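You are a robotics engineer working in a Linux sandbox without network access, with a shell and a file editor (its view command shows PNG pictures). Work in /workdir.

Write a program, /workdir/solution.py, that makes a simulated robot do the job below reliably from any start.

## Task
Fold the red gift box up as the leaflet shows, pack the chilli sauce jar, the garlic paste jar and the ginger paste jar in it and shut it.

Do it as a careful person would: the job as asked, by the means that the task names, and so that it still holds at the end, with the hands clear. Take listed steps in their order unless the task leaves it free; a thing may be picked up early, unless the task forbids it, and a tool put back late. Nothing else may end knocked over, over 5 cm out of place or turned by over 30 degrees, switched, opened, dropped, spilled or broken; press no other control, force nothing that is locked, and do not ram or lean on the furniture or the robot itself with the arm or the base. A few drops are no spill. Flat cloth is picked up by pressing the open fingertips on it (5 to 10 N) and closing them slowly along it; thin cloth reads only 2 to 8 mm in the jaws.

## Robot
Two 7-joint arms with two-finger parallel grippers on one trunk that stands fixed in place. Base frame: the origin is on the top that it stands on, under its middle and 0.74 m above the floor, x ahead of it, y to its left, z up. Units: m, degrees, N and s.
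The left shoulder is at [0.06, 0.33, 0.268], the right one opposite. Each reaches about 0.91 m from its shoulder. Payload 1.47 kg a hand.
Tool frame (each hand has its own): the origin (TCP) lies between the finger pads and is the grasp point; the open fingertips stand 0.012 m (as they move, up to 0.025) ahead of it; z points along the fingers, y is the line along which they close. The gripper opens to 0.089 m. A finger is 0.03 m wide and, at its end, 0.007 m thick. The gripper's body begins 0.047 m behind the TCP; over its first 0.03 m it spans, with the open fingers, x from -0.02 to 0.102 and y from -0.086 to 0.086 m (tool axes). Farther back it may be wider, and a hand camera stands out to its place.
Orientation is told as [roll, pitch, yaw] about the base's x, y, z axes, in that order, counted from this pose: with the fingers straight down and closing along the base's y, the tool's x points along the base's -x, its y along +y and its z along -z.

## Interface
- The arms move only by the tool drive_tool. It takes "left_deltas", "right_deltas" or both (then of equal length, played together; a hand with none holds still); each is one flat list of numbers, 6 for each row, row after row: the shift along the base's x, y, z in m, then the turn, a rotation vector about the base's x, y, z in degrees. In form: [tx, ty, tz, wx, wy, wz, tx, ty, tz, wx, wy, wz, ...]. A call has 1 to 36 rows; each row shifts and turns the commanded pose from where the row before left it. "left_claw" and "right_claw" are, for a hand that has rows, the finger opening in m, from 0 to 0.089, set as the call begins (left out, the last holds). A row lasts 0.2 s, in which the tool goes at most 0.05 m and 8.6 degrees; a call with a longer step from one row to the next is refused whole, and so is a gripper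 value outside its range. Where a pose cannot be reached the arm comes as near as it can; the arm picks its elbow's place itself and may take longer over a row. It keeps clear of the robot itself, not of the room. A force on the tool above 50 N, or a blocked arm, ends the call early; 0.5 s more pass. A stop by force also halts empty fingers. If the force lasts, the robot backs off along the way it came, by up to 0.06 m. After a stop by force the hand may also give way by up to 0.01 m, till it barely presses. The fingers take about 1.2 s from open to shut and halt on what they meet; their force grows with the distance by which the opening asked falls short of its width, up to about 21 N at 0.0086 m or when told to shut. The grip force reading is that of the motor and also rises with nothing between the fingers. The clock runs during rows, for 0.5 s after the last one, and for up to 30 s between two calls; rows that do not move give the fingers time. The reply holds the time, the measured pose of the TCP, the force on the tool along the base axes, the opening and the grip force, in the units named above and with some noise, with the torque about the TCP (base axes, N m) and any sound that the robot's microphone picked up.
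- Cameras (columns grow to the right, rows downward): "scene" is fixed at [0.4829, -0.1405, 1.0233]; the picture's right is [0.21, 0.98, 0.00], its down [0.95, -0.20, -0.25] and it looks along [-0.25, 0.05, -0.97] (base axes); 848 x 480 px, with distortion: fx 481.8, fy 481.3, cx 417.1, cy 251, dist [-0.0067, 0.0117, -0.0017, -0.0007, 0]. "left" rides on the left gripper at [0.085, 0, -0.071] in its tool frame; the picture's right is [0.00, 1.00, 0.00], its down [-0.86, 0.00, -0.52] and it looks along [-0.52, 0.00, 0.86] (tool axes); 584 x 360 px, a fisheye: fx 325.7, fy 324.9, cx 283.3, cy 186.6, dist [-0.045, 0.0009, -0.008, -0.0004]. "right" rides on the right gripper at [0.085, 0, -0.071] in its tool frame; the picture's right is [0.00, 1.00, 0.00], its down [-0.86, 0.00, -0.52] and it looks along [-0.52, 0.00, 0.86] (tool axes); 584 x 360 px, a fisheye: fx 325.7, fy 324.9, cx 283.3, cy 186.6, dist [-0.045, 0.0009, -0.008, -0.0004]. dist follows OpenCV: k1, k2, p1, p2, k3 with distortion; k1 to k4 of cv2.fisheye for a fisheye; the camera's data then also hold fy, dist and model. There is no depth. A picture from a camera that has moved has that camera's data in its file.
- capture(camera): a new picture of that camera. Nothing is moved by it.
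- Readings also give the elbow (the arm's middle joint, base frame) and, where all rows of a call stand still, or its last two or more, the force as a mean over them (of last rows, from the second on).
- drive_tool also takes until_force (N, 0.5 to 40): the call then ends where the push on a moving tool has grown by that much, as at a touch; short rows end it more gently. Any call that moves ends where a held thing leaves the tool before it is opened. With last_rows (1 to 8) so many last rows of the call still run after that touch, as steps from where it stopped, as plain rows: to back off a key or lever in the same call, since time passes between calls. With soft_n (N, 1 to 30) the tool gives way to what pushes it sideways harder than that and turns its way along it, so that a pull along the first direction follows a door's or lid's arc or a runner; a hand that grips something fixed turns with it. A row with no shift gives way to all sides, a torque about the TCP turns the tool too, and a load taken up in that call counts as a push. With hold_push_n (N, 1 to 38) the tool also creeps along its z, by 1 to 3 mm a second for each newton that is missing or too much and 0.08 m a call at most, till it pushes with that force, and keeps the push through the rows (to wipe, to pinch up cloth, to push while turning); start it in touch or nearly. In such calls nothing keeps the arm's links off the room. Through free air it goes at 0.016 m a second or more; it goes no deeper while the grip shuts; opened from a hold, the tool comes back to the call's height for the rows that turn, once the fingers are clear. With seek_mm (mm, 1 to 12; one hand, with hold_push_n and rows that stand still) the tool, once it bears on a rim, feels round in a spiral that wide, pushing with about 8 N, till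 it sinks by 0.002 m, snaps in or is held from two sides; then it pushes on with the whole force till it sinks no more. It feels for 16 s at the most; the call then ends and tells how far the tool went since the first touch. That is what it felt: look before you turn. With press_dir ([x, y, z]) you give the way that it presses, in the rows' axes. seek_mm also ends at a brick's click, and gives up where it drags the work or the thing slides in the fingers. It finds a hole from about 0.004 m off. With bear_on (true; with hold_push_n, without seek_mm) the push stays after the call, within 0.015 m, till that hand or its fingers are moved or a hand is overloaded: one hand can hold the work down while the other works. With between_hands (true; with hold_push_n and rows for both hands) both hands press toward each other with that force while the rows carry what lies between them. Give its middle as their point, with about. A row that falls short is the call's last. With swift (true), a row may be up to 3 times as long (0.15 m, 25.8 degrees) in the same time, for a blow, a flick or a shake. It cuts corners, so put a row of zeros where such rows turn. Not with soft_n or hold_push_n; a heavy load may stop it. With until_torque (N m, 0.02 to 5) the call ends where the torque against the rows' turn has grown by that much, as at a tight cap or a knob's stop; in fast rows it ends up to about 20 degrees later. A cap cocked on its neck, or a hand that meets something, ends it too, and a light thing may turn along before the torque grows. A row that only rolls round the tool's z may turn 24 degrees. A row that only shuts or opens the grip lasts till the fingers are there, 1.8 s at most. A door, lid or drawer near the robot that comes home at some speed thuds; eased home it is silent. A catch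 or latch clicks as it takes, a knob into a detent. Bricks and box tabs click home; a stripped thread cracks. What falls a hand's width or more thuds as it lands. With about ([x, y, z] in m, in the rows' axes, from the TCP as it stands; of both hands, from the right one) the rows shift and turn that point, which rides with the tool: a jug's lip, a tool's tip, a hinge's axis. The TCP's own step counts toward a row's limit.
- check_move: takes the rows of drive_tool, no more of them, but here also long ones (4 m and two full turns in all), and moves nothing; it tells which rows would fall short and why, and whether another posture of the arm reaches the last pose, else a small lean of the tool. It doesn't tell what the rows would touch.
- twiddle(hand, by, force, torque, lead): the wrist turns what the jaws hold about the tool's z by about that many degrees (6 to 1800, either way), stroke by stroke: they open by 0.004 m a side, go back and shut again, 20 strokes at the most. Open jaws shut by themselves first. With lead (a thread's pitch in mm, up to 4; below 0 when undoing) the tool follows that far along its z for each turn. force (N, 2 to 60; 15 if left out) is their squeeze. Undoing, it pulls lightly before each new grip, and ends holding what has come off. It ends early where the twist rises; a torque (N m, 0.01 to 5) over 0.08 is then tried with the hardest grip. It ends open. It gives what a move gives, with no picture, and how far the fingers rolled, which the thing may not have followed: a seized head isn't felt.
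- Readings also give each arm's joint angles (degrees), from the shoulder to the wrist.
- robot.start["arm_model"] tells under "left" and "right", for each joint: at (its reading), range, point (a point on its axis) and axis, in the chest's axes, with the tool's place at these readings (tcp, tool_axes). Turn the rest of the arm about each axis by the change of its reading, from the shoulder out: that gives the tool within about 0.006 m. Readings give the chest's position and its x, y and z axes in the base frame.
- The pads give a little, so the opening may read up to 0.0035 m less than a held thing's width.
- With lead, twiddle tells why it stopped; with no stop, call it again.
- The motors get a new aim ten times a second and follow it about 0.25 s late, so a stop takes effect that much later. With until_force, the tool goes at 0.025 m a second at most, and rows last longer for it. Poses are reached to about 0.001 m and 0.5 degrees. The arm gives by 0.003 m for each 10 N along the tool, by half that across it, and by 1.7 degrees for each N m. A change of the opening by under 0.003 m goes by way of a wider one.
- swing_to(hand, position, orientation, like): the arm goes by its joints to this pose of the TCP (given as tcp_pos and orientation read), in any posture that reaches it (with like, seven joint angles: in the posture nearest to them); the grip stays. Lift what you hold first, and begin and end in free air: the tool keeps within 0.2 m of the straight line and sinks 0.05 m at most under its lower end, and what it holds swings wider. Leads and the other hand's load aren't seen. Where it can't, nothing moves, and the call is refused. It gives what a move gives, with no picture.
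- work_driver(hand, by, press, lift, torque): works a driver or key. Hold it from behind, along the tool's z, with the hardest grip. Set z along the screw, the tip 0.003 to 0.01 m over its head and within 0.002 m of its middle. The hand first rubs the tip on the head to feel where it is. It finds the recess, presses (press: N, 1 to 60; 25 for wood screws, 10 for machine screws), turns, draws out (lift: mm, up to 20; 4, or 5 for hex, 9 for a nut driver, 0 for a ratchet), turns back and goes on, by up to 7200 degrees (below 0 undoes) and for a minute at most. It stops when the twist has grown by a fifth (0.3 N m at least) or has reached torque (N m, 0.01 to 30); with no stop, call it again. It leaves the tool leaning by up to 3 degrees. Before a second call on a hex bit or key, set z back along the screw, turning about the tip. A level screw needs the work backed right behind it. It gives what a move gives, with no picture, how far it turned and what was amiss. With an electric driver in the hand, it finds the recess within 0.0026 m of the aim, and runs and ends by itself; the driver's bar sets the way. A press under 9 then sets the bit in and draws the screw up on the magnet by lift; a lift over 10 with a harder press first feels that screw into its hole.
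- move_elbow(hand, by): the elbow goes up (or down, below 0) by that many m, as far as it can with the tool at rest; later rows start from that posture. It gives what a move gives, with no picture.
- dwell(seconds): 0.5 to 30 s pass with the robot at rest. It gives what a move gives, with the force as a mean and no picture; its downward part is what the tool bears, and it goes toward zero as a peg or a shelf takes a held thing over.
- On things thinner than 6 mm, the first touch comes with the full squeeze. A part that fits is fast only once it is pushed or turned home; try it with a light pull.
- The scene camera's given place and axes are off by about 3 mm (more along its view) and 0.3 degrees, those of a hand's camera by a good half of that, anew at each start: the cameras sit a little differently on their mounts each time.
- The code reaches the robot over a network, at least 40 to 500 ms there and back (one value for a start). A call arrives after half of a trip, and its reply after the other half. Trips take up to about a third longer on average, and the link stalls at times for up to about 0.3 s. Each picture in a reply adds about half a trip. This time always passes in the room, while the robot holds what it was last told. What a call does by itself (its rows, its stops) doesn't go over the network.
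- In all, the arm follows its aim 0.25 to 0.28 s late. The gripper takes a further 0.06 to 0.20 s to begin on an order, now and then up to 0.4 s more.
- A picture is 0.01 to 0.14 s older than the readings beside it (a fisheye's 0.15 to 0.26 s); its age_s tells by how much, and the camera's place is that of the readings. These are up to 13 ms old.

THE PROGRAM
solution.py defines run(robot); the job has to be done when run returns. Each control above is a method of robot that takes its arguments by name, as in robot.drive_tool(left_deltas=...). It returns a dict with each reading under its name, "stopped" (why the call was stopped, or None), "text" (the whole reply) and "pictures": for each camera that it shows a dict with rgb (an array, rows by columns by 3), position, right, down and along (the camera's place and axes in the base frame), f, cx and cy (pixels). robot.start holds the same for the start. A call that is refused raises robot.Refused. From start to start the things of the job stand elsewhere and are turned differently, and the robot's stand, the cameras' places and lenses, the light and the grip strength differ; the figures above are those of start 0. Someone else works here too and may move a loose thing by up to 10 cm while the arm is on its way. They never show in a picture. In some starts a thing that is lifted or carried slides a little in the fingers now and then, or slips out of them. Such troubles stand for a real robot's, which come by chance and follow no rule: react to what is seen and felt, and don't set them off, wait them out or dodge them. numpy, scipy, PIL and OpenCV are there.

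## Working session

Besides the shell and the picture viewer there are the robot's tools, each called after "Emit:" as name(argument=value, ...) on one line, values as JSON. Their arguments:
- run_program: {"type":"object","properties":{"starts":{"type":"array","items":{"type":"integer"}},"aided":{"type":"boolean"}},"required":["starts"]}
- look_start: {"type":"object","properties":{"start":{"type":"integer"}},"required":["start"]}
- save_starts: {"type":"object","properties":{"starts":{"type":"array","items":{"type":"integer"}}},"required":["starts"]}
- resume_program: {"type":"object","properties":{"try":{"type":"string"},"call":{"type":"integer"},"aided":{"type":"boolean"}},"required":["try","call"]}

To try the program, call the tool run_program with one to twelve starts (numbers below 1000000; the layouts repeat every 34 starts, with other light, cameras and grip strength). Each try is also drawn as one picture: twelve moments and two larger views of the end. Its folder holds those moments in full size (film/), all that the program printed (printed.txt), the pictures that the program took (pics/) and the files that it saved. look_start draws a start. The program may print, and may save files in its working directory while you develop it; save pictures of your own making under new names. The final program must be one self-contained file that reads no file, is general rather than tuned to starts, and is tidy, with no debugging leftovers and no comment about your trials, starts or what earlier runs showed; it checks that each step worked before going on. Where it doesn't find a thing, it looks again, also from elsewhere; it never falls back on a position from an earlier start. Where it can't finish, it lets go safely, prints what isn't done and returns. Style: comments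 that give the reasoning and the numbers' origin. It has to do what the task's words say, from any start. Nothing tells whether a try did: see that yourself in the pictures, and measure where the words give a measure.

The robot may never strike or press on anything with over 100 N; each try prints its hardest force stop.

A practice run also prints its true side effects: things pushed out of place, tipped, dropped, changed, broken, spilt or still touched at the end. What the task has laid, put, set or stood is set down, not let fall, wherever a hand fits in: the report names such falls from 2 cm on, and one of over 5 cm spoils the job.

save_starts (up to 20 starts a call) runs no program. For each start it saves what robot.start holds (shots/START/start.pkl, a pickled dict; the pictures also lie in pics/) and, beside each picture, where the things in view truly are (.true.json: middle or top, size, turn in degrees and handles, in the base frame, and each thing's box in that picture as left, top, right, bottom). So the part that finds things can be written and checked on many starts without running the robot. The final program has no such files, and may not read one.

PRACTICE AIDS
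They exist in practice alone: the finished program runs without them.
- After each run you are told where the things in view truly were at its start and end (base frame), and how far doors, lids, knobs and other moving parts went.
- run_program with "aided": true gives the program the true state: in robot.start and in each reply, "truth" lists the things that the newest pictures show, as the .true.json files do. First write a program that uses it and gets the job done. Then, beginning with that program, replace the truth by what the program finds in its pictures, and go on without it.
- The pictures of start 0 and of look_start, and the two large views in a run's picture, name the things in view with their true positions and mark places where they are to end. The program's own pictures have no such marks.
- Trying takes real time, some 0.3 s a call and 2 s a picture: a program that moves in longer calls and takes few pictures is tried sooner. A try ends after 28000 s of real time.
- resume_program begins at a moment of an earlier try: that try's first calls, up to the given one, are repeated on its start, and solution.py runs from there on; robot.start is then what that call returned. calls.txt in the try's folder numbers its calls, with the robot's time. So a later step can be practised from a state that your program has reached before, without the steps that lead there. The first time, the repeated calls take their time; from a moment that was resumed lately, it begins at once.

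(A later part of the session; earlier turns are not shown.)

```bash
cd /workdir && cat src/c_eyes.py
```

```text
# ------------------------------------------------------------------------------------------------
# Seeing
# ------------------------------------------------------------------------------------------------

JAR_RADIUS, JAR_HEIGHT = 23.0, 40.0
# Redness is log(red / green), which shade hardly changes: card 0.6 to 0.9, table and cut edges 0.1 to 0.3.
RED = 0.47
LID_FRAME = [(-76, 130.6), (76, 130.6), (76, 219.4), (-76, 219.4)]  # a gold line on the lid's outside
# How far a camera may sit off its given place and axes, as the robot's description tells.
MOUNT_ERROR = {"left": [1.8] * 3 + [0.18] * 3, "right": [1.8] * 3 + [0.18] * 3, "scene": [3] * 3 + [0.3] * 3}
FOLD_RANGE = {"front": (0, 110), "back": (0, 110), "lid": (-10, 100), "flap": (-10, 110),
              "front ear": (-35, 125), "back ear": (-35, 125), "wing": (-10, 100)}


def edge_points(outline, spacing):
    """Points round a convex outline, and the outward normal at each."""
    corners = np.array(outline, float)
    points, normals = [], []
    for a, b in zip(corners, np.roll(corners, -1, axis=0)):
        normal = unit(vec(b[1] - a[1], a[0] - b[0]))
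        count = max(1, int(length(b - a) / spacing))
        points += [a + (b - a) * (k + 0.5) / count for k in range(count)]
        normals += [normal * np.sign(normal @ (a - corners.mean(axis=0)))] * count
    return np.array(points), np.array(normals)


class Blank:
    """Sample points of the flat blank, each with the number of its panel."""

    def __init__(self):
        self.names = list(PANELS)
        self.sides = [edge_points(panel.outline, np.inf) for panel in PANELS.values()]
        rims = [edge_points(panel.outline, 8) for panel in PANELS.values()]
        rim, outward = (np.vstack(part) for part in zip(*rims))
        panel = np.concatenate([[k] * len(points) for k, (points, _) in enumerate(rims)])
        frame, off_frame = edge_points(LID_FRAME, 8)
        # Red may end at the rim of the top (face 1), at that of the underside, and at either side of the frame.
        self.edge = np.vstack([rim, rim, frame - off_frame / 2, frame + off_frame / 2])
        self.outward = np.vstack([outward, outward, off_frame, -off_frame])
        self.edge_panel = np.r_[panel, panel, [self.names.index("lid")] * 2 * len(frame)]
        self.edge_face = np.where(np.arange(len(self.edge)) < len(rim), 1.0, -1.0)
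        self.is_print = np.arange(len(self.edge)) >= 2 * len(rim)
        self.is_cut = self.panel_at(self.edge + self.outward) < 0  # and not a crease
        grid = np.mgrid[-231:232:21, -110:290:20].reshape(2, -1).T.astype(float)
        self.faces = grid[self.panel_at(grid) >= 0]
        self.face_panel = self.panel_at(self.faces)
        # carries[j, k]: panel k turns with the crease of panel j
        self.carries = np.eye(len(PANELS), dtype=bool)
        for k, panel in enumerate(PANELS.values()):
            if panel.parent:
                self.carries[:, k] |= self.carries[:, self.names.index(panel.parent)]

    def covers(self, k, points):
        middles, normals = self.sides[k]
        return (points @ normals.T <= (middles * normals).sum(axis=1)).all(axis=1)

    def panel_at(self, points):
        return np.max([np.where(self.covers(k, points), k, -1) for k in range(len(self.names))], axis=0)


BLANK = Blank()


class Card:
    """The blank as it is placed and folded, in the base frame."""

    def __init__(self, centre, yaw, folds):
        turn, places = rotation(UP * yaw), panel_places(folds)
        self.turns = np.array([turn @ places[name][0] for name in PANELS])
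        self.shifts = np.array([centre + turn @ places[name][1] for name in PANELS])

    def way(self, panels, flat, z=0.0):
        return np.einsum("nij,nj->ni", self.turns[panels], np.c_[flat, np.broadcast_to(z, len(flat))])

    def place(self, panels, flat, z=HALF_CARD):
        return self.way(panels, flat, z) + self.shifts[panels]

    def first_hit(self, eye, points):
        """Where each line of sight first meets card, as a share of the way to its point; or inf."""
        nearest = np.full(len(points), np.inf)
        for k, (turn, shift) in enumerate(zip(self.turns, self.shifts)):
            start, rays = (eye - shift) @ turn, (points - eye) @ turn
            share = (HALF_CARD - start[2]) / np.where(rays[:, 2] == 0, 1e-9, rays[:, 2])
            hit = (share > 0) & BLANK.covers(k, start[:2] + share[:, None] * rays[:, :2])
            nearest = np.where(hit, np.minimum(nearest, share), nearest)
        return nearest

    def edges(self, view):
        """The places at which this camera should see red end: at the box's outline, and on both
        sides of a brown cut edge or a gold line. Gives their panels, points and one pixel's step off the red."""
        panels, face = BLANK.edge_panel, BLANK.edge_face
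        points = self.place(panels, BLANK.edge, HALF_CARD * (1 + face))
        outward, normal = self.way(panels, BLANK.outward), self.turns[panels, :, 2] * face[:, None]
        rays = points - view.place
        across = unit(np.cross(np.cross(outward, normal), rays))
        pixel = length(rays) / view.picture["f"]
        cut_width = -2 * HALF_CARD * dot(normal, across) / pixel
        shows_cut = BLANK.is_cut & (dot(outward, rays) < 0) & (abs(cut_width) > 1.3)
        steps = across * (pixel * np.sign(np.where(shows_cut, cut_width, dot(outward, across))))[:, None]
        keep = np.flatnonzero((shows_cut | (dot(normal, rays) < 0)) & (view.read(view.usable, points) > 0.99))
        at, inside, outside = np.split(self.first_hit(view.place, np.vstack(
            [points[keep] + k * steps[keep] for k in (0, -3, 4)])), 3)
        ends = (shows_cut | BLANK.is_print)[keep] | np.isinf(outside)
        keep = keep[(at > 1 - 3 / length(rays[keep])) & np.isfinite(inside) & ends]
        return panels[keep], points[keep], steps[keep]


class View:
    """One picture and its camera."""

    def __init__(self, camera, picture, mount, hidden_by=()):
        self.camera, self.picture, self.mount = camera, picture, mount
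        self.colours = np.log(cv2.GaussianBlur(picture["rgb"].astype(np.float32), (0, 0), 0.6) + 6)
        self.redness = self.colours[..., 0] - self.colours[..., 1]
        blind = (picture["rgb"].max(axis=2) < 3).astype(np.uint8)  # beyond the lens's circle
        for corners in hidden_by:
            cv2.fillConvexPoly(blind, cv2.convexHull(self.project(corners).astype(np.int32)), 1)
        self.usable = 1 - cv2.dilate(blind, np.ones((7, 7), np.uint8)).astype(np.float32)

    @property
    def place(self):
        return 1000 * np.array(self.picture["position"]) + self.axes @ self.mount[:3]

    @property
    def axes(self):
        return np.column_stack([self.picture[k] for k in ("right", "down", "along")]) @ rotation(self.mount[3:])

    def project(self, points):
        picture, k = self.picture, self.picture["dist"]
        x, y, z = np.moveaxis((points - self.place) @ self.axes, -1, 0)
        radius = np.hypot(x, y) + 1e-9
        angle = np.minimum(np.arctan2(radius, z), 1.35)
        if picture["model"] == "fisheye":
            a, b = (angle * np.polyval([*k[::-1], 1], angle ** 2) * c / radius for c in (x, y))
        else:
            x, y = (np.tan(np.minimum(angle, 1)) * c / radius for c in (x, y))
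            r2 = x * x + y * y
            scale = np.polyval([k[4], k[1], k[0], 1], r2)
            a = x * scale + 2 * k[2] * x * y + k[3] * (r2 + 2 * x * x)
            b = y * scale + 2 * k[3] * x * y + k[2] * (r2 + 2 * y * y)
        return np.stack([picture["cx"] + picture["f"] * a, picture["cy"] + picture["fy"] * b], axis=-1)

    def read(self, image, points):
        """The image's values at these points of the room; 0 outside the picture."""
        pixels = np.atleast_2d(self.project(points)).astype(np.float32)
        if not pixels.size:
            return np.zeros(points.shape[:-1])
        values = cv2.remap(image, pixels.reshape(-1, pixels.shape[-2], 2), None, cv2.INTER_LINEAR)
        return values.reshape(points.shape[:-1] + image.shape[2:])

    def find_edges(self, points, steps, reach):
        """How many pixels off each point red ends, within `reach`, and how sharply: 0 to 1."""
        offsets = np.arange(-reach - 2, reach + 2.1, 0.5)
        lines = points[:, None] + offsets[:, None] * steps[:, None]
        # Three lines side by side even out the dashes of the corrugation.
        along = np.cross(steps, unit(points - self.place))[:, None]
        profile = np.mean([self.read(self.redness, lines + k * along) for k in (-2, 0, 2)], axis=0)
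        usable = self.read(self.usable, lines) > 0.99
        drop = (profile[:, 2:-6] - profile[:, 6:-2]) * (profile[:, :-8] > RED) * usable[:, :-8] * usable[:, 8:]
        offsets = offsets[4:-4]
        best = np.argmax(np.minimum(drop, 0.25) + drop / 4 - 0.12 * (offsets / reach) ** 2, axis=1)
        near = np.maximum(drop, 0) ** 2 * (abs(offsets - offsets[best, None]) < 1.6) + 1e-12
        return near @ offsets / near.sum(axis=1), np.clip((drop[np.arange(len(drop)), best] - 0.05) / 0.12, 0, 1)


def finger_corners(pose, width):
    """The corners of the fingers and their links, which hide the middle of the hand's own picture."""
    def block(*ranges):
        return pose.place + np.array(np.meshgrid(*ranges)).reshape(3, -1).T @ pose.axes.T

    links = np.interp(width, [0, 89], [50, 86])
    return [corners for s in (1, -1) for corners in (
        block((-15, 15), (s * width / 2, s * (width / 2 + 12)), (-25, 24)),
        np.vstack([block((-15, 15), (s * width / 2, s * (width / 2 + 20)), (-15,)),
                   block((-15, 15), (0, s * links), (-50,))]))]


class Eyes:
    def __init__(self, robot, arms):
        self.robot, self.arms = robot, arms
        self.mounts = {camera: np.zeros(6) for camera in MOUNT_ERROR}  # shift and turn, in its own axes

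    def look(self, cameras=("left", "right", "scene")):
        return [View(camera, self.robot.capture(camera=camera)["pictures"][camera], self.mounts[camera],
                     finger_corners(self.arms.pose(camera), self.arms.width(camera)) if camera in SIGN else ())
                for camera in cameras]

    # --- the box ---------------------------------------------------------------------------------

    def fit(self, box, views, reaches, ignored=(), mounts=False):
        """Shift, turn and fold the model till its edges lie on those in the pictures (Gauss-Newton).
        Returns the number of edge points in view and the share of them that was found."""
        loose = [name for name in PANELS if name.rstrip("+-") in FOLD_RANGE and abs(box.folds[name]) > 3
                 and not ("ear" in name and box.folds["outer" + name[-1]] > 45)]
        cameras = list(MOUNT_ERROR) if mounts else []
        spread = vec(40, 40, 15, *[6] * len(loose), *[e for camera in cameras for e in MOUNT_ERROR[camera]])
        gone = np.zeros(len(spread))
        unseen = BLANK.carries[[BLANK.names.index(name) for name in ignored]].any(axis=0)
        for reach in reaches:
            card = Card(box.centre, box.yaw, box.folds)
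            matrix, pull, found = np.diag(spread ** -2), -gone / spread ** 2, []
            for view in views:
                panels, points, steps = card.edges(view)
                panels, points, steps = (a[~unseen[panels]] for a in (panels, points, steps))
                if not len(panels):
                    continue
                offsets, sharpness = view.find_edges(points, steps, reach)
                slopes = self.slopes(card, box, view, panels, points, steps, loose, cameras)
                # Neighbouring points err together, so each counts as if it were 2 pixels off.
                weights = sharpness / (1 + (offsets / (0.3 * reach)) ** 2) / 2 ** 2
                matrix += slopes.T @ (slopes * weights[:, None])
                pull += slopes.T @ (offsets * weights)
                found += list((sharpness > 0.5) & (abs(offsets) < 2))
            change = np.linalg.solve(matrix, pull)
            gone += change
            box.centre, box.yaw = box.centre + vec(*change[:2], 0), box.yaw + change[2]
            for name, turn in zip(loose, change[3:]):
                box.folds[name] += turn
            for camera, part in zip(cameras, change[3 + len(loose):].reshape(-1, 6)):
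                self.mounts[camera] += part
        return len(found), np.mean(found) if found else 0.0

    @staticmethod
    def slopes(card, box, view, panels, points, steps, loose, cameras):
        """How many pixels each edge point moves for one mm or degree of each unknown."""
        per_mm = steps / dot(steps, steps)[:, None]

        def turning(axis, about):
            return np.radians(dot(np.cross(axis, points - about), per_mm))

        columns = [per_mm[:, 0], per_mm[:, 1], turning(UP, box.centre)]
        for name in loose:
            k, panel = BLANK.names.index(name), PANELS[name]
            columns.append(turning(card.way([k], [panel.axis]), card.place([k], [panel.hinge]))
                           * BLANK.carries[k, panels])
        for camera in cameras:
            own = -1.0 * (camera == view.camera)
            columns += [own * per_mm @ axis for axis in view.axes.T]
            columns += [own * turning(axis, view.place) for axis in view.axes.T]
        return np.column_stack(columns)

    @staticmethod
    def evidence(card, views):
        """Edges that are found speak for a model; missing ones, and card where nothing is red, against it."""
        total = 0.0
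        for view in views:
            _, points, steps = card.edges(view)
            if len(points):
                total += (view.find_edges(points, steps, 2.5)[1] - 0.4).sum()
            faces = card.place(BLANK.face_panel, BLANK.faces)
            total -= ((view.read(view.redness, faces) < RED) * view.read(view.usable, faces)).sum()
        return total

    def refine(self, box, views, unsure):
        """Refine a place that is known to some 10 mm; unsure folds are tried over their whole range."""
        self.fit(box, views, (14, 14, 9, 6), ignored=unsure)
        for name in unsure:
            least, most = FOLD_RANGE[name.rstrip("+-")]
            # The lid's far end moves fast, so the creases that carry it are tried in finer steps.
            angles = np.arange(least, most + 1, 2 if name in ("back", "lid") else 4)
            # Where the pictures do not tell, as for a flap inside the box, the expected angle wins.
            box.folds[name] = max(angles, key=lambda angle: self.evidence(
                Card(box.centre, box.yaw, {**box.folds, name: angle}), views) - abs(angle - box.folds[name]) / 15)
        return self.fit(box, views, (9, 6, 4, 3, 3))

    @staticmethod
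    def search(box, views, reach, turn, spacing=6):
        """The likeliest places for the box within this reach and turn of its last one: those at which
        most of the model falls on red, and little of it beside."""
        faces = Card(np.zeros(3), 0, box.folds).place(BLANK.face_panel, BLANK.faces)
        levels = np.round(faces[:, 2] / 12).astype(int)
        margin = 330 // spacing  # no part of the blank is farther from its middle
        size = 2 * (reach // spacing)
        x, y = (np.mgrid[:size + 2 * margin, :size + 2 * margin] - margin - size / 2) * spacing + box.centre[:2, None, None]
        red = {}
        for level in set(levels):
            points = np.stack([x, y, np.full(x.shape, max(12 * level, 3))], axis=-1)
            red[level] = sum(np.where(view.read(view.redness, points) > RED, 1, -2)
                             * view.read(view.usable, points) for view in views).astype(np.float32)
        found = []
        for yaw in box.yaw + np.arange(-turn, turn, 3):
            cells = np.round(faces @ rotation(UP * yaw)[:2].T / spacing).astype(int) + margin
            score = sum(red[level][i:i + size, j:j + size] for (i, j), level in zip(cells, levels))
            i, j = np.add(np.unravel_index(score.argmax(), score.shape), margin)
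            found.append((score.max(), x[i, j], y[i, j], yaw))
        boxes = []
        for _, *centre, yaw in sorted(found, reverse=True):
            if all(abs(wrap(yaw - other.yaw)) > 7 for other in boxes):
                boxes.append(Box(centre, yaw, box.folds))
        return boxes[:5]

    def locate(self, box, views, unsure=(), reach=130, turn=45):
        """Bring the box up to date: look where it was, and round about if it fits badly there.
        Returns whether it was found; a true fit finds 0.7 to 0.95 of the model's edges."""
        close_views = [view for view in views if view.camera in SIGN]
        fits = []

        def fits_well(trial):
            count, share = self.refine(trial, close_views, unsure)
            if count > 40 and share > 0.55:
                fits.append((self.evidence(Card(trial.centre, trial.yaw, trial.folds), close_views), trial))
            return count > 60 and share > 0.8

        if not fits_well(Box(box.centre, box.yaw, box.folds)):
            any(map(fits_well, self.search(box, views, reach, turn)))
        if fits:
            _, best = max(fits, key=lambda fit: fit[0])
            box.centre, box.yaw, box.folds = best.centre, best.yaw, best.folds
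        return bool(fits)

    def calibrate(self, box, views):
        """Seen from several sides, the flat blank shows how each camera really sits on its mount."""
        self.fit(box, views, (8, 6, 4, 3, 3, 3), mounts=True)

    def has_moved(self, box, views):
        """Whether the pictures fit the box much better at a place over 7 mm from where it is thought to be."""
        there = Box(box.centre, box.yaw, box.folds)
        if not self.locate(there, views):
            return False
        views = [view for view in views if view.camera in SIGN]
        gain = (self.evidence(Card(there.centre, there.yaw, there.folds), views)
                - self.evidence(Card(box.centre, box.yaw, there.folds), views))
        return gain > 15 and length(there.centre - box.centre) + 2 * abs(there.yaw - box.yaw) > 7

    @staticmethod
    def find_left_wall(views):
        """The y of the wall at the table's left end, 13 beyond where the wood's warm colour ends."""
        view = max((view for view in views if view.camera == "left"), key=lambda view: view.place[1])
        x, y = np.mgrid[120:280:4, 440:760:4]
        colours = view.read(view.colours, np.stack([x, y, 0 * x], axis=-1))
        warmth = np.median(colours[..., 0] - colours[..., 2], axis=0)
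        pale = warmth < np.median(warmth[:15]) - 0.13
        # With less than 530 there would be no room for the arm itself.
        return max(530, 13 + min(y[0, pale], default=760))

    # --- the jars --------------------------------------------------------------------------------

    @staticmethod
    def lid_likeness(view, grid, spacing):
        """Above 1 where a jar's lid is: a pale label, 15 in radius and with dark lettering, in a
        ring and a gold rim that are darker and warmer all round."""
        def around(image, radius):
            return np.array([cv2.warpAffine(image, np.c_[np.eye(2), radius / spacing * heading(angle)[:2]],
                                            image.shape[::-1]) for angle in np.arange(0, 360, 22.5)])

        colours = view.read(view.colours, grid)
        blue, warmth = colours[..., 2], colours[..., 0] - colours[..., 2]
        label = cv2.morphologyEx(blue, cv2.MORPH_CLOSE, np.ones((int(9 / spacing) | 1,) * 2))
        darker = around(label, 11) - np.min([around(blue, r) for r in (21, 23, 25)], axis=0)
        warmer = np.max([around(warmth, r) for r in (18, 21)], axis=0) - around(warmth, 11).mean(axis=0)
        lettering = cv2.GaussianBlur(label - blue, (0, 0), 5 / spacing)
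        in_view = around(view.read(view.usable, grid), 17).min(axis=0) > 0.99
        # A few of the sixteen sectors may be hidden or shine.
        return in_view * np.min([np.sort(darker, axis=0)[2] / 0.35, np.sort(warmer, axis=0)[3] / 0.09,
                                 lettering / 0.02], axis=0)

    @staticmethod
    def lid_middle(view, rough):
        """The point near this one round which the label's rings are most even, and how uneven they are."""
        middles = rough + np.mgrid[-7:7.1:0.7, -7:7.1:0.7, 0:1].reshape(3, -1).T
        rings = np.arange(12, 21)[:, None, None] * [heading(angle) for angle in range(0, 360, 15)]
        blue = view.read(view.colours, middles[:, None] + rings.reshape(-1, 3))[..., 2]
        unevenness = blue.reshape(-1, *rings.shape[:2]).std(axis=2).mean(axis=1)
        return middles[unevenness.argmin(), :2], unevenness.min()

    def find_jars(self, views, near=None):
        """The places (x, y) of up to three jars, the surest first; or, with `near`, the nearest first."""
        spacing = 2.0
        low, high = ((-150, -760), (480, 760)) if near is None else (near - 130, near + 130)
        x, y = np.mgrid[low[0]:high[0]:spacing, low[1]:high[1]:spacing]
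        grid = np.stack([x, y, np.full(x.shape, JAR_HEIGHT)], axis=-1)
        # Where a jar is expected, less will do: a hand that leans far sees the lid almost edge-on.
        least_likeness, least_steepness, most_unevenness = (1, 0.42, 0.15) if near is None else (0.3, 0.3, 1)
        sightings = []
        for view in views:
            likeness = self.lid_likeness(view, grid, spacing)
            peaks = (likeness > least_likeness) & (likeness == cv2.dilate(likeness, np.ones((21, 21))))
            for rough, score in zip(grid[peaks], likeness[peaks]):
                place, unevenness = self.lid_middle(view, rough)
                ray = view.place - rough
                steepness = ray[2] / length(ray)
                blur = length(ray) / view.picture["f"] / steepness  # mm of the lid in one pixel
                # The label on a jar's side is pale and lettered too, but not round.
                if steepness > least_steepness and unevenness < most_unevenness:
                    sightings.append((min(score, 2) / blur, place, blur ** -4))
        jars = []
        for _, place, _ in sorted(sightings, key=lambda sighting: -sighting[0]):
            if all(length(place - other) > 2 * JAR_RADIUS - 4 for _, other in jars):
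                scores, places, weights = zip(*[s for s in sightings if length(s[1] - place) < 18])
                jars.append((sum(scores), np.average(places, axis=0, weights=weights)))
        jars.sort(key=lambda jar: -jar[0] if near is None else length(jar[1] - near))
        return [place for _, place in jars[:3]]
```

```bash
cd /workdir && cat src/d_bench.py src/g_job.py
```

```text
# ------------------------------------------------------------------------------------------------
# What all steps share
# ------------------------------------------------------------------------------------------------

WRIST = 247  # from the TCP back to the wrist
ANYWHERE = 400  # a search that reaches this far covers the table


class Stance(NamedTuple):
    """A hand with level jaws; its camera lies towards `azimuth`, and its wrist leans that way."""
    x: float
    y: float
    z: float
    azimuth: float
    tilt: float

    @property
    def pose(self):
        way = heading(self.azimuth)
        return Pose(vec(self.x, self.y, self.z), tool_axes(way * sin(self.tilt) + UP * cos(self.tilt), way))

    def at(self, z):
        return self._replace(z=z)

    def polar(self, hand):
        """The wrist's distance and bearing from the shoulder, height, twist of the hand, tilt."""
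        wrist = vec(self.x, self.y) + WRIST * sin(self.tilt) * heading(self.azimuth)[:2] - SHOULDER[hand]
        bearing = np.degrees(np.arctan2(wrist[1], wrist[0]))
        return vec(length(wrist), bearing, self.z, wrap(self.azimuth - bearing), self.tilt)


def orbit(hand, first, last):
    """A way round the shoulder. A straight one could fold the arm up or wind up its last joint."""
    first, last = first.polar(hand), last.polar(hand)
    stances = []
    for radius, bearing, z, twist, tilt in between(first, last, 1 + int(max(abs(last - first) / [90, 18, 90, 45, 20]))):
        x, y = SHOULDER[hand] + (radius * heading(bearing) - WRIST * sin(tilt) * heading(bearing + twist))[:2]
        stances.append(Stance(x, y, z, bearing + twist, tilt))
    return stances


def watching(hand):
    """In front of the box and clear of it, with all of it in the hand's camera."""
    return Stance(385, 150 * SIGN[hand], 255, 10 * SIGN[hand], 15)


def aside(hand):
    """Out of the other hand's way, and looking at the table on the hand's own side."""
    return Stance(385, 315 * SIGN[hand], 255, 10 * SIGN[hand], 15)


def across(hand):
    """Over the middle, looking between the arms."""
    return Stance(290, 30 * SIGN[hand], 300, -120 * SIGN[hand], -8)


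def outward(hand):
    """Looking behind the hand's own arm."""
    return Stance(270, 375 * SIGN[hand], 270, -35 * SIGN[hand], -5)


class Bench:
    """The arms, the cameras and what is known about the things."""

    def __init__(self, robot):
        self.arms = Arms(robot)
        self.eyes = Eyes(robot, self.arms)
        self.box = None
        self.views = []
        self.latched = set()  # the sides whose tabs have clicked

    def stand_back(self):
        self.arms.move({hand: [watching(hand).pose] for hand in SIGN}, hold=2)
        for hand in SIGN:  # an elbow wanders off as the hand goes its rounds
            if abs(self.arms.joints(hand)[2] - POSTURE[hand][2]) > 10:
                self.arms.swing(hand, watching(hand).pose)
        self.arms.settle()

    def look(self, unsure=()):
        """Bring the box's place up to date, and the folds named as unsure."""
        self.views = self.eyes.look()
        return self.eyes.locate(self.box, self.views, unsure)

    def watch(self, unsure=()):
        self.stand_back()
        if not (self.look(unsure) or self.eyes.locate(self.box, self.look_around([across]), unsure, ANYWHERE, 180)):
            raise Unfinished("the box is not to be seen")

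    def look_around(self, lookouts, enough=lambda views: False):
        """Add pictures from either side to the last ones, and from these lookouts till there are enough."""
        self.arms.move({hand: [aside(hand).pose] for hand in SIGN}, jaws=dict.fromkeys(SIGN, 89), hold=4)
        views = self.views + self.eyes.look()
        for lookout in lookouts:
            for hand in SIGN:
                if not enough(views):
                    self.arms.go(hand, *[stance.pose for stance in orbit(hand, aside(hand), lookout(hand))], hold=2)
                    views += self.eyes.look([hand])
                    self.arms.go(hand, *[stance.pose for stance in orbit(hand, lookout(hand), aside(hand))])
        self.stand_back()
        return views

    def check_box_is_still_there(self):
        """A last look from close by, as someone may have moved the box while the hand was coming."""
        if self.eyes.has_moved(self.box, self.eyes.look()):
            raise Trouble("the box has been moved")

    def get_clear(self):
        """Let go of the card and draw both hands back along their fingers."""
        for hand in SIGN:
            pose = self.arms.pose(hand)
            if pose.place[2] > 200 and pose.place[0] > 300:
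                continue
            width = self.arms.width(hand)
            try:
                if width > 40 and self.arms.jaws[hand] == 0:  # a jar is never let fall
                    self.arms.go(hand, pose.shifted(UP * (30 - pose.place[2])), step=5, touch=4)
                    pose, width = self.arms.pose(hand), 56
                self.arms.go(hand, self.arms.aim[hand].drawn_back(2), jaws=max(width, 28) if width > 1 else 0, hold=4)
                self.arms.go(hand, pose.drawn_back(90), step=10)
                place, axes = self.arms.aim[hand]
                self.arms.go(hand, Pose(vec(place[0], place[1], max(place[2], 170)), axes), step=20)
            except Trouble as trouble:
                print(f"while getting clear: {trouble}")


# ------------------------------------------------------------------------------------------------
# The job
# ------------------------------------------------------------------------------------------------

class Step(NamedTuple):
    what: str
    act: callable
    done: callable
    unsure: tuple = ()  # the folds that are measured afresh afterwards
    with_jars: bool = False
    tries: int = 4


class Job(Folding, Packing):
    def steps(self):
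        def folded(least, *names):
            return lambda: all(self.box.folds[name] >= least for name in names)

        def ears(side, end):
            names = ("back ear" + end, "front ear" + end)
            return Step("fold the ears in", lambda: self.fold_ears(side), folded(EAR_IN, *names), names)

        def side_wall(side):
            return Step("roll a side wall in", lambda: self.fold_side(side), lambda: side in self.latched)

        return [
            Step("clear the table", self.set_a_jar_aside, lambda: not self.awkward_jars(), (), True, 7),
            Step("raise the front wall", self.raise_front_wall, folded(FRONT_UP, "front"), ("front",), tries=5),
            Step("raise the back wall", self.raise_back_wall, folded(30, "back"), ("back", "front")),
            Step("crease the back wall", self.overfold_back_wall, folded(68, "back"), ("back",)),
            Step("crease the front wall", self.overfold_front_wall, folded(70, "front"), ("front",)),
            ears(-1, "+"), ears(1, "-"), side_wall(-1), side_wall(1),
            Step("pack the jars", self.pack_a_jar, lambda: len(self.packed) == 3, (), True, 10),
            Step("crease the tuck flap", self.crease_tuck_flap, folded(45, "flap"), ("flap",)),
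            Step("shut the lid", self.shut_lid, self.lid_is_shut, ("lid", "flap", "wing-", "wing+")),
        ]

    def lid_is_shut(self):
        """The lid is level; a wing or the flap left outside would be folded by less than 60."""
        folds = self.box.folds
        return folds["back"] + folds["lid"] > 177 and min(folds["flap"], folds["wing-"], folds["wing+"]) > 60

    def survey(self):
        """Find the blank and the jars. The flat blank also serves to calibrate the cameras."""
        for hand in SIGN:
            self.arms.swing(hand, aside(hand).pose)
        self.box = Box((250, 0), 90)
        self.stand_back()
        self.views = self.eyes.look()
        views = self.look_around([across])
        if not self.eyes.locate(self.box, views, reach=ANYWHERE, turn=180):
            raise Unfinished("the blank is not to be seen")
        self.eyes.calibrate(self.box, views)
        self.left_wall = self.eyes.find_left_wall(views)
        self.note_jars(self.eyes.find_jars(views))

    def carry_out(self, step):
        """Act and look, till the step is seen to be done."""
        if step.with_jars and (self.latched or len(self.jars) < 3):
            self.find_jars()
        for _ in range(step.tries):
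            if step.done():
                return
            try:
                step.act()
            except (Trouble, self.arms.robot.Refused) as trouble:
                print(f"{step.what}: {trouble}")
                self.get_clear()
            if step.with_jars:
                self.find_jars()
            else:
                self.watch(step.unsure)
        if not step.done():
            raise Unfinished("it did not work in several tries")


def run(robot):
    job = Job(robot)
    to_do = job.steps()
    try:
        job.survey()
        while to_do:
            job.carry_out(to_do[0])
            to_do.pop(0)
    except (Unfinished, Trouble, robot.Refused) as reason:
        job.get_clear()
        print(f"Stopped: {reason}. Not done: {'; '.join(step.what for step in to_do)}.")
        return
    print("The box is folded, packed with the three jars and shut.")
```

```bash
cd /workdir && sed -n 1,290p src/e_folding.py
```

```text
# ------------------------------------------------------------------------------------------------
# Folding
# ------------------------------------------------------------------------------------------------
# The box is worked on at x = 245 to 280, where both arms are at ease and its middle stays over a
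# table that ends 300 ahead of the robot. Its lid points at the robot: yaw 90.

BACK_WALL_X = 345  # far enough out that the flat lid is clear of the robot's post
OVERFOLD_X = 282
PACKING_PLACE = (255, 0), 90
FRONT_UP = 48  # from this angle on, open jaws get round the front wall from above
EAR_IN = 70  # from this angle on, the rising side wall pushes an ear the rest of its way


def ear_place(side):
    """The worker's side is turned forward, so that its hand can lean out behind the back ear."""
    return (265, 30 * side), 90 + 25 * side


def side_place(side):
    return (248, 20 * side), 90 + 12 * side


class Folding(Bench):
    """The leaflet's steps. Each begins and ends with both hands clear of the box."""

    def pin(self, hand, u, v, axes, force, z=3.0, held=False):
        """Hold the flat card down with shut fingers."""
        z += finger_depth(axes, UP)
        self.arms.go(hand, self.box.put((u, v, z + 9), axes), jaws=0, hold=2)
        if not held:
            self.check_box_is_still_there()
        self.arms.go(hand, self.box.put((u, v, z - 2), axes), step=3, hold=2)
        self.arms.press(hand, self.box.way(force))

    def unpin(self, hand, height):
        """Ease the push off first, so that the card is not flicked away."""
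        pose = Pose(self.arms.pose(hand).place, self.arms.aim[hand].axes)
        self.arms.go(hand, pose.shifted(4 * UP), pose.drawn_back(height))

    def pin_floor(self, hand):
        # Leaning forward keeps the wrist off the raised lid.
        box, axes = self.box, self.box.lean(5, -15)
        self.arms.go(hand, box.put((62, -30, 130), axes), box.put((62, 0, 90), axes), jaws=0)
        self.pin(hand, 62, 20, axes, (0, 0, 22), z=7)

    def take_hold(self, hand, above, grip, what, thickness, jaws=44):
        """Come down over an upright wall with open jaws and shut them on it."""
        self.arms.go(hand, *above, jaws=jaws, hold=2)
        self.check_box_is_still_there()
        if not self.arms.go(hand, grip, step=15, touch=10):
            raise Trouble(f"a finger landed on the {what}")
        self.arms.pinch(hand, thickness - 2, thickness + 4, what)

    def slide_box(self, hand, centre, yaw):
        """The hand that holds the box slides it over the table."""
        box, pose = self.box, self.arms.aim[hand]
        shift, turn = vec(*centre, 0) - box.centre, wrap(yaw - box.yaw)
        count = int(max(2, abs(turn) / 4))
        self.arms.go(hand, *[pose.turned(UP * turn * t, box.centre).shifted(shift * t)
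                             for t in between(0, 1, count)], step=12, hold=1)
        box.centre, box.yaw = vec(*centre, 0), yaw

    # --- front and back wall ---------------------------------------------------------------------

    def raise_front_wall(self):
        """No finger gets under the flat card, so the wall is first lifted by friction on its cut edge."""
        box, arms = self.box, self.arms
        # The hand on whose side the blank lies works at its front; the other reaches over and pins it.
        worker, helper = box.face(1 if box.centre[1] < 30 else -1)
        pinning = box.lean(8, 5, camera=180)
        arms.move({worker: [box.put((-90, -160, 120), box.lean(0, 0))],
                   helper: [box.put((12, 28, 70), pinning)]}, jaws={worker: 0, helper: 0})
        # The pin leans against the push to come, and stands in line with it.
        self.pin(helper, 12, 28, pinning, (0, 6, 30))
        if box.folds["front"] < 13:
            self.lift_front_edge(worker, max(box.folds["front"], 0))

        def finger(v, z, lean):
            return box.put((-35, v, z), box.lean(0, -lean), FAR_EDGE)

        # On from below to 105 degrees, from where the wall springs back to 56 and can be gripped.
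        arms.go(worker, finger(-140, 50, 8), finger(-135, 6, 8), step=15)
        arms.go(worker, finger(-121, 6, 8), finger(-112, 19, 10), finger(-98, 33, 12), finger(-75, 45, 12),
                finger(-41, 48, 22), step=7, hold=2)
        arms.go(worker, finger(-115, 60, 12), step=15)
        self.unpin(helper, 90)
        box.folds["front"] = 56

    def lift_front_edge(self, hand, start):
        # The crease needs up to 4.5 N at the edge; at a friction of 0.5, a push of 13 N carries that.
        box, arms, push = self.box, self.arms, 13.0

        def outward(angle):
            return vec(0, -cos(angle), sin(angle))

        def finger(angle, squeeze, z):
            # At u = 17 the finger is beside the wall's thumb notch.
            place = vec(17, -WALL_HINGE, z - WALL * sin(start)) + (WALL - squeeze) * outward(angle)
            return box.put(place, box.lean(0, 0), FAR_EDGE)

        def height():
            return box.place_of(arms.pose(hand), FAR_EDGE)[2]

        squeeze = -9.0
        arms.go(hand, finger(start, squeeze, 25))
        arms.go(hand, finger(start, squeeze, 2), step=10, hold=2)
        z, felt = np.clip(2 - height(), -2, 2), 0.0
        for _ in range(16):
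            squeeze += min(4 if squeeze < -3 else 2.5, max(0.8, (push - felt) / 3))
            arms.go(hand, finger(start, squeeze, z), hold=2)
            force = box.axes.T @ arms.force(hand)
            felt = -force[1] - 0.5 * max(force[2], 0)  # less what may be friction on the table
            if felt > push - 1.5 and height() < 1.3:
                break
            # The fingertip rises as it is loaded, and would ride over the 3 mm edge.
            if height() > 0.6:
                z -= 0.7 * height()
            elif force[2] > 2.5:
                z += 0.2 * force[2]
        for angle in start + vec(11, 22, 33, 42):
            arms.go(hand, *[finger(angle - 11 + a, squeeze, z) for a in between(0, 11, 3)], hold=2)
            felt = arms.force(hand) @ box.way(outward(angle))
            if felt < 3:
                if angle < 40:
                    raise Trouble("the finger slipped off the front wall's edge")
                break
            squeeze += 0.3 * (push - felt)
        arms.go(hand, finger(angle, -22, z), step=10)

    def front_wall_grip(self, wall, floor=0.0, above=0.0):
        """Fingertips 25 up the front wall, which stands at `wall` while the floor is lifted."""
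        wall += max(0, floor - 40) / 4
        hinge = vec(-45, WALL_HINGE * (1 - 2 * cos(floor)), HALF_CARD + 2 * WALL_HINGE * sin(floor))
        return self.box.put(hinge + (25 + above) * vec(0, -cos(wall), sin(wall)),
                            self.box.lean(0, wall - 90, camera=0))

    def raise_back_wall(self):
        """The back wall's crease is broken the other way round: it is pinned and the floor lifted."""
        box, arms = self.box, self.arms
        if box.folds["front"] < FRONT_UP:
            self.raise_front_wall()
            self.watch(["front"])
        # The right hand is the worker: behind the lid an elbow swings far out, and the left has no room.
        worker, helper = box.face(1)
        wall = 68  # between the sprung wall's angle and upright
        arms.go(helper, Stance(360, 275, 240, -60, 0).pose, jaws=0)
        self.take_hold(worker, [self.front_wall_grip(wall, above=90), self.front_wall_grip(wall, above=55)],
                       self.front_wall_grip(wall), "front wall", 3)
        self.slide_box(worker, (BACK_WALL_X, 40), 90)
        pinning = box.lean(0, 17, camera=180)
        arms.go(helper, box.put((20, 106, 60), pinning))
        self.pin(helper, 20, 106, pinning, (0, 0, 18), held=True)
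        arms.go(worker, *[self.front_wall_grip(wall, floor) for floor in between(0, 88, 15)], step=12, hold=2)
        arms.go(worker, *[self.front_wall_grip(wall, floor) for floor in between(88, 46, 7)], step=12, hold=2)
        self.unpin(helper, 40)
        arms.go(helper, Pose(vec(300, 250, 220), box.lean(0, 0)))
        box.folds["back"] = 46
        arms.go(worker, *[self.front_wall_grip(wall, floor) for floor in between(46, 0, 6)], step=12)
        self.slide_box(worker, (OVERFOLD_X, 40), 90)
        # The leaning lid nearly tips the blank over backwards, so it is pinned before it is let go.
        self.pin_side_flap(helper, held=True)
        arms.go(worker, jaws=40, hold=3)
        arms.go(worker, self.front_wall_grip(wall, above=70))
        self.push_back_wall_over(worker)
        self.unpin(helper, 110)

    def pin_side_flap(self, hand, held=False):
        axes = self.box.lean(5, -5)
        self.arms.go(hand, self.box.put((208, 30, 60), axes), jaws=0)
        self.pin(hand, 208, 30, axes, (0, 0, 25), held=held)

    def overfold_back_wall(self):
        worker, helper = self.box.face(1)
        self.pin_side_flap(helper)
        self.push_back_wall_over(worker)
        self.unpin(helper, 110)

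    def push_back_wall_over(self, hand):
        """Push on the lid's wing while the wall is steep, then slide down onto the wall itself."""
        box, arms, axes = self.box, self.arms, self.box.lean(-4, 0)

        def behind_wing(angle, by=(0, 0, 0)):
            """The wing's own crease is half as strong as the wall's, so the finger works near it as soon
            as the arm has room to lean the hand out past the tuck flap."""
            stages = [55, 85, 115, 140]
            u, lean = np.interp(angle, stages, [-132, -107, -101, -110]), np.interp(angle, stages, [4, 25, 24, 4])
            # While the wing leans back, the finger's side bears on its upper edge.
            place = (on_wall(1, angle, u, 141) if angle > 90 else
                     on_wall(1, angle, u, 156) - UP * np.interp(angle, [35, 50, 90], [22, 18, 15]))
            return box.put(place + by, box.lean(-lean, 0), NEAR_EDGE)

        def on_back(angle, gap):
            return box.put(on_wall(1, angle, -40, 54, gap), box.lean(0, 5, camera=0))

        arms.go(hand, box.put((-150, -40, 200), axes), box.put((-215, 60, 200), axes),
                box.put((-190, 170, 190), axes), jaws=0)
        arms.go(hand, behind_wing(35, by=(0, 12, 67)), behind_wing(35, by=(0, 12, 0)), step=15)
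        arms.go(hand, *map(behind_wing, np.linspace(35, 140, 22)), step=15, hold=2)
        way_in = [box.put(on_wall(1, 139, -80, 125, 6), box.lean(0, 0, camera=-45)),
                  box.put(on_wall(1, 138, -50, 90, 4), box.lean(0, 5, camera=0))]
        arms.go(hand, *way_in, on_back(137, 3), step=10, hold=2)
        self.crush(hand, lambda angle: on_back(angle, 2), TIP, 30)
        # The finger goes back with the wall, which would otherwise flick the blank about.
        arms.go(hand, on_back(150, 3), *reversed(way_in), behind_wing(138, by=(0, 2, 2)), step=10)
        arms.go(hand, *map(behind_wing, np.linspace(130, 70, 7)),
                box.put(on_wall(1, 70, -185, 141), axes, NEAR_EDGE), box.put((-190, -100, 170), axes), step=15)
        box.folds.update({"back": 80, "back ear-": -10, "back ear+": -10})

    def crush(self, hand, pose_at, part, height):
        """Past 134 degrees a wall's ears bear on the side flaps. Push on to 150, told by the
        fingertip's height: the wall then stays at about 80, and the ears are not bent far back."""
        angle = 146
        for _ in range(8):
            self.arms.go(hand, pose_at(angle), step=3, hold=2)
            too_high = self.box.place_of(self.arms.pose(hand), part)[2] - height
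            if too_high < 0.8 or length(self.arms.force(hand)) > 32:
                return
            angle += np.clip(2 * too_high, 2, 9)

    def overfold_front_wall(self):
        box, arms = self.box, self.arms
        worker, helper = box.face(1)
        axes = box.lean(-8, -15)

        def on_front(angle):
            return box.put(on_wall(-1, angle, -62, 54), axes, FAR_EDGE)

        self.pin_floor(helper)
        arms.go(worker, box.put((-62, -140, 120), axes), box.put((-62, -140, 12), axes), jaws=0)
        arms.go(worker, box.put((-62, -108, 20), axes, FAR_EDGE), box.put((-62, -78, 42), axes, FAR_EDGE),
                *map(on_front, (100, 115, 130)), step=12, hold=2)
        self.crush(worker, on_front, FAR_EDGE, 29)
        arms.go(worker, *map(on_front, (150, 130, 110, 90, 70)), box.put((-62, -120, 100), axes), step=12)
        self.unpin(helper, 110)
        box.folds.update({"front": 80, "front ear-": -10, "front ear+": -10})

    # --- ears ------------------------------------------------------------------------------------

    def move_by_front_wall(self, centre, yaw):
        box, arms = self.box, self.arms
        hand, _ = box.face(1)
        via = box.put((-120, -90, 130), box.lean(0, -5, camera=-45))
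        self.take_hold(hand, [via, self.front_wall_grip(86, above=70)], self.front_wall_grip(86), "front wall", 3)
        self.slide_box(hand, centre, yaw)
        arms.go(hand, jaws=40, hold=3)
        arms.go(hand, self.front_wall_grip(86, above=80), box.put((-130, -90, 140), box.lean(0, -5)))

    def fold_ears(self, side):
        """Sweep the ears of one side flat against their walls, so that they stay at 90."""
        box = self.box
        centre, yaw = ear_place(side)
        if length(box.centre[:2] - centre) > 15 or abs(wrap(box.yaw - yaw)) > 5:
            self.move_by_front_wall(centre, yaw)
            self.watch()
        worker, helper = box.face(side)
        self.pin_floor(helper)
        # The back ear goes first, as the finger's way to it leads past the front ear's place.
        for end, name in ((1, box.near("back ear")), (-1, box.near("front ear"))):
            if box.folds[name] < EAR_IN:
                self.sweep_ear(worker, end)
                box.folds[name] = 92
        if worker == "right":
            self.set_back_wall_upright(worker)
        self.unpin(helper, 110)

    def ear_pose(self, end, angle):
        """A fingertip on the ear's outer face, leaning so that the hand clears walls and lid."""
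        box = self.box
        if end > 0:
            axes = box.lean(-np.interp(angle, [45, 120, 165], [42, 22, 12]),
                            -np.interp(angle, [30, 90, 130, 165], [0, 14, 18, 22]))
        else:
            axes = box.lean(-np.interp(angle, [0, 70, 110, 165], [10, 22, 22, 12]),
                            -np.interp(angle, [0, 60, 120], [12, 6, 0]))
        along, normal = vec(-cos(angle), -end * sin(angle), 0), vec(-sin(angle), end * cos(angle), 0)
        reach = np.interp(angle, [20, 70, 120, 160], [43, 37, 35, 49])
        return box.put(vec(-EAR_HINGE, end * WALL_HINGE, 14) + reach * along
                       + (HALF_CARD + finger_depth(axes, box.way(normal))) * normal, axes)

    def sweep_ear(self, hand, end):
        box, arms = self.box, self.arms
        start = self.ear_pose(end, 0).shifted(box.way((0, 33 * end, 0)))
        if end > 0:
            arms.go(hand, box.put((-200, -10, 100), start.axes), box.put((-200, 100, 70), start.axes), jaws=0)
            arms.go(hand, start.shifted(box.way((-30, 0, 20))), start, step=15)
        else:
            arms.go(hand, start.shifted(75 * UP), jaws=0)
            arms.go(hand, start, step=15)
        arms.go(hand, *[self.ear_pose(end, angle) for angle in np.linspace(0, 173, 14)], step=12, hold=2)
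        arms.go(hand, *[self.ear_pose(end, angle) for angle in between(173, 80, 6)], step=12)
```

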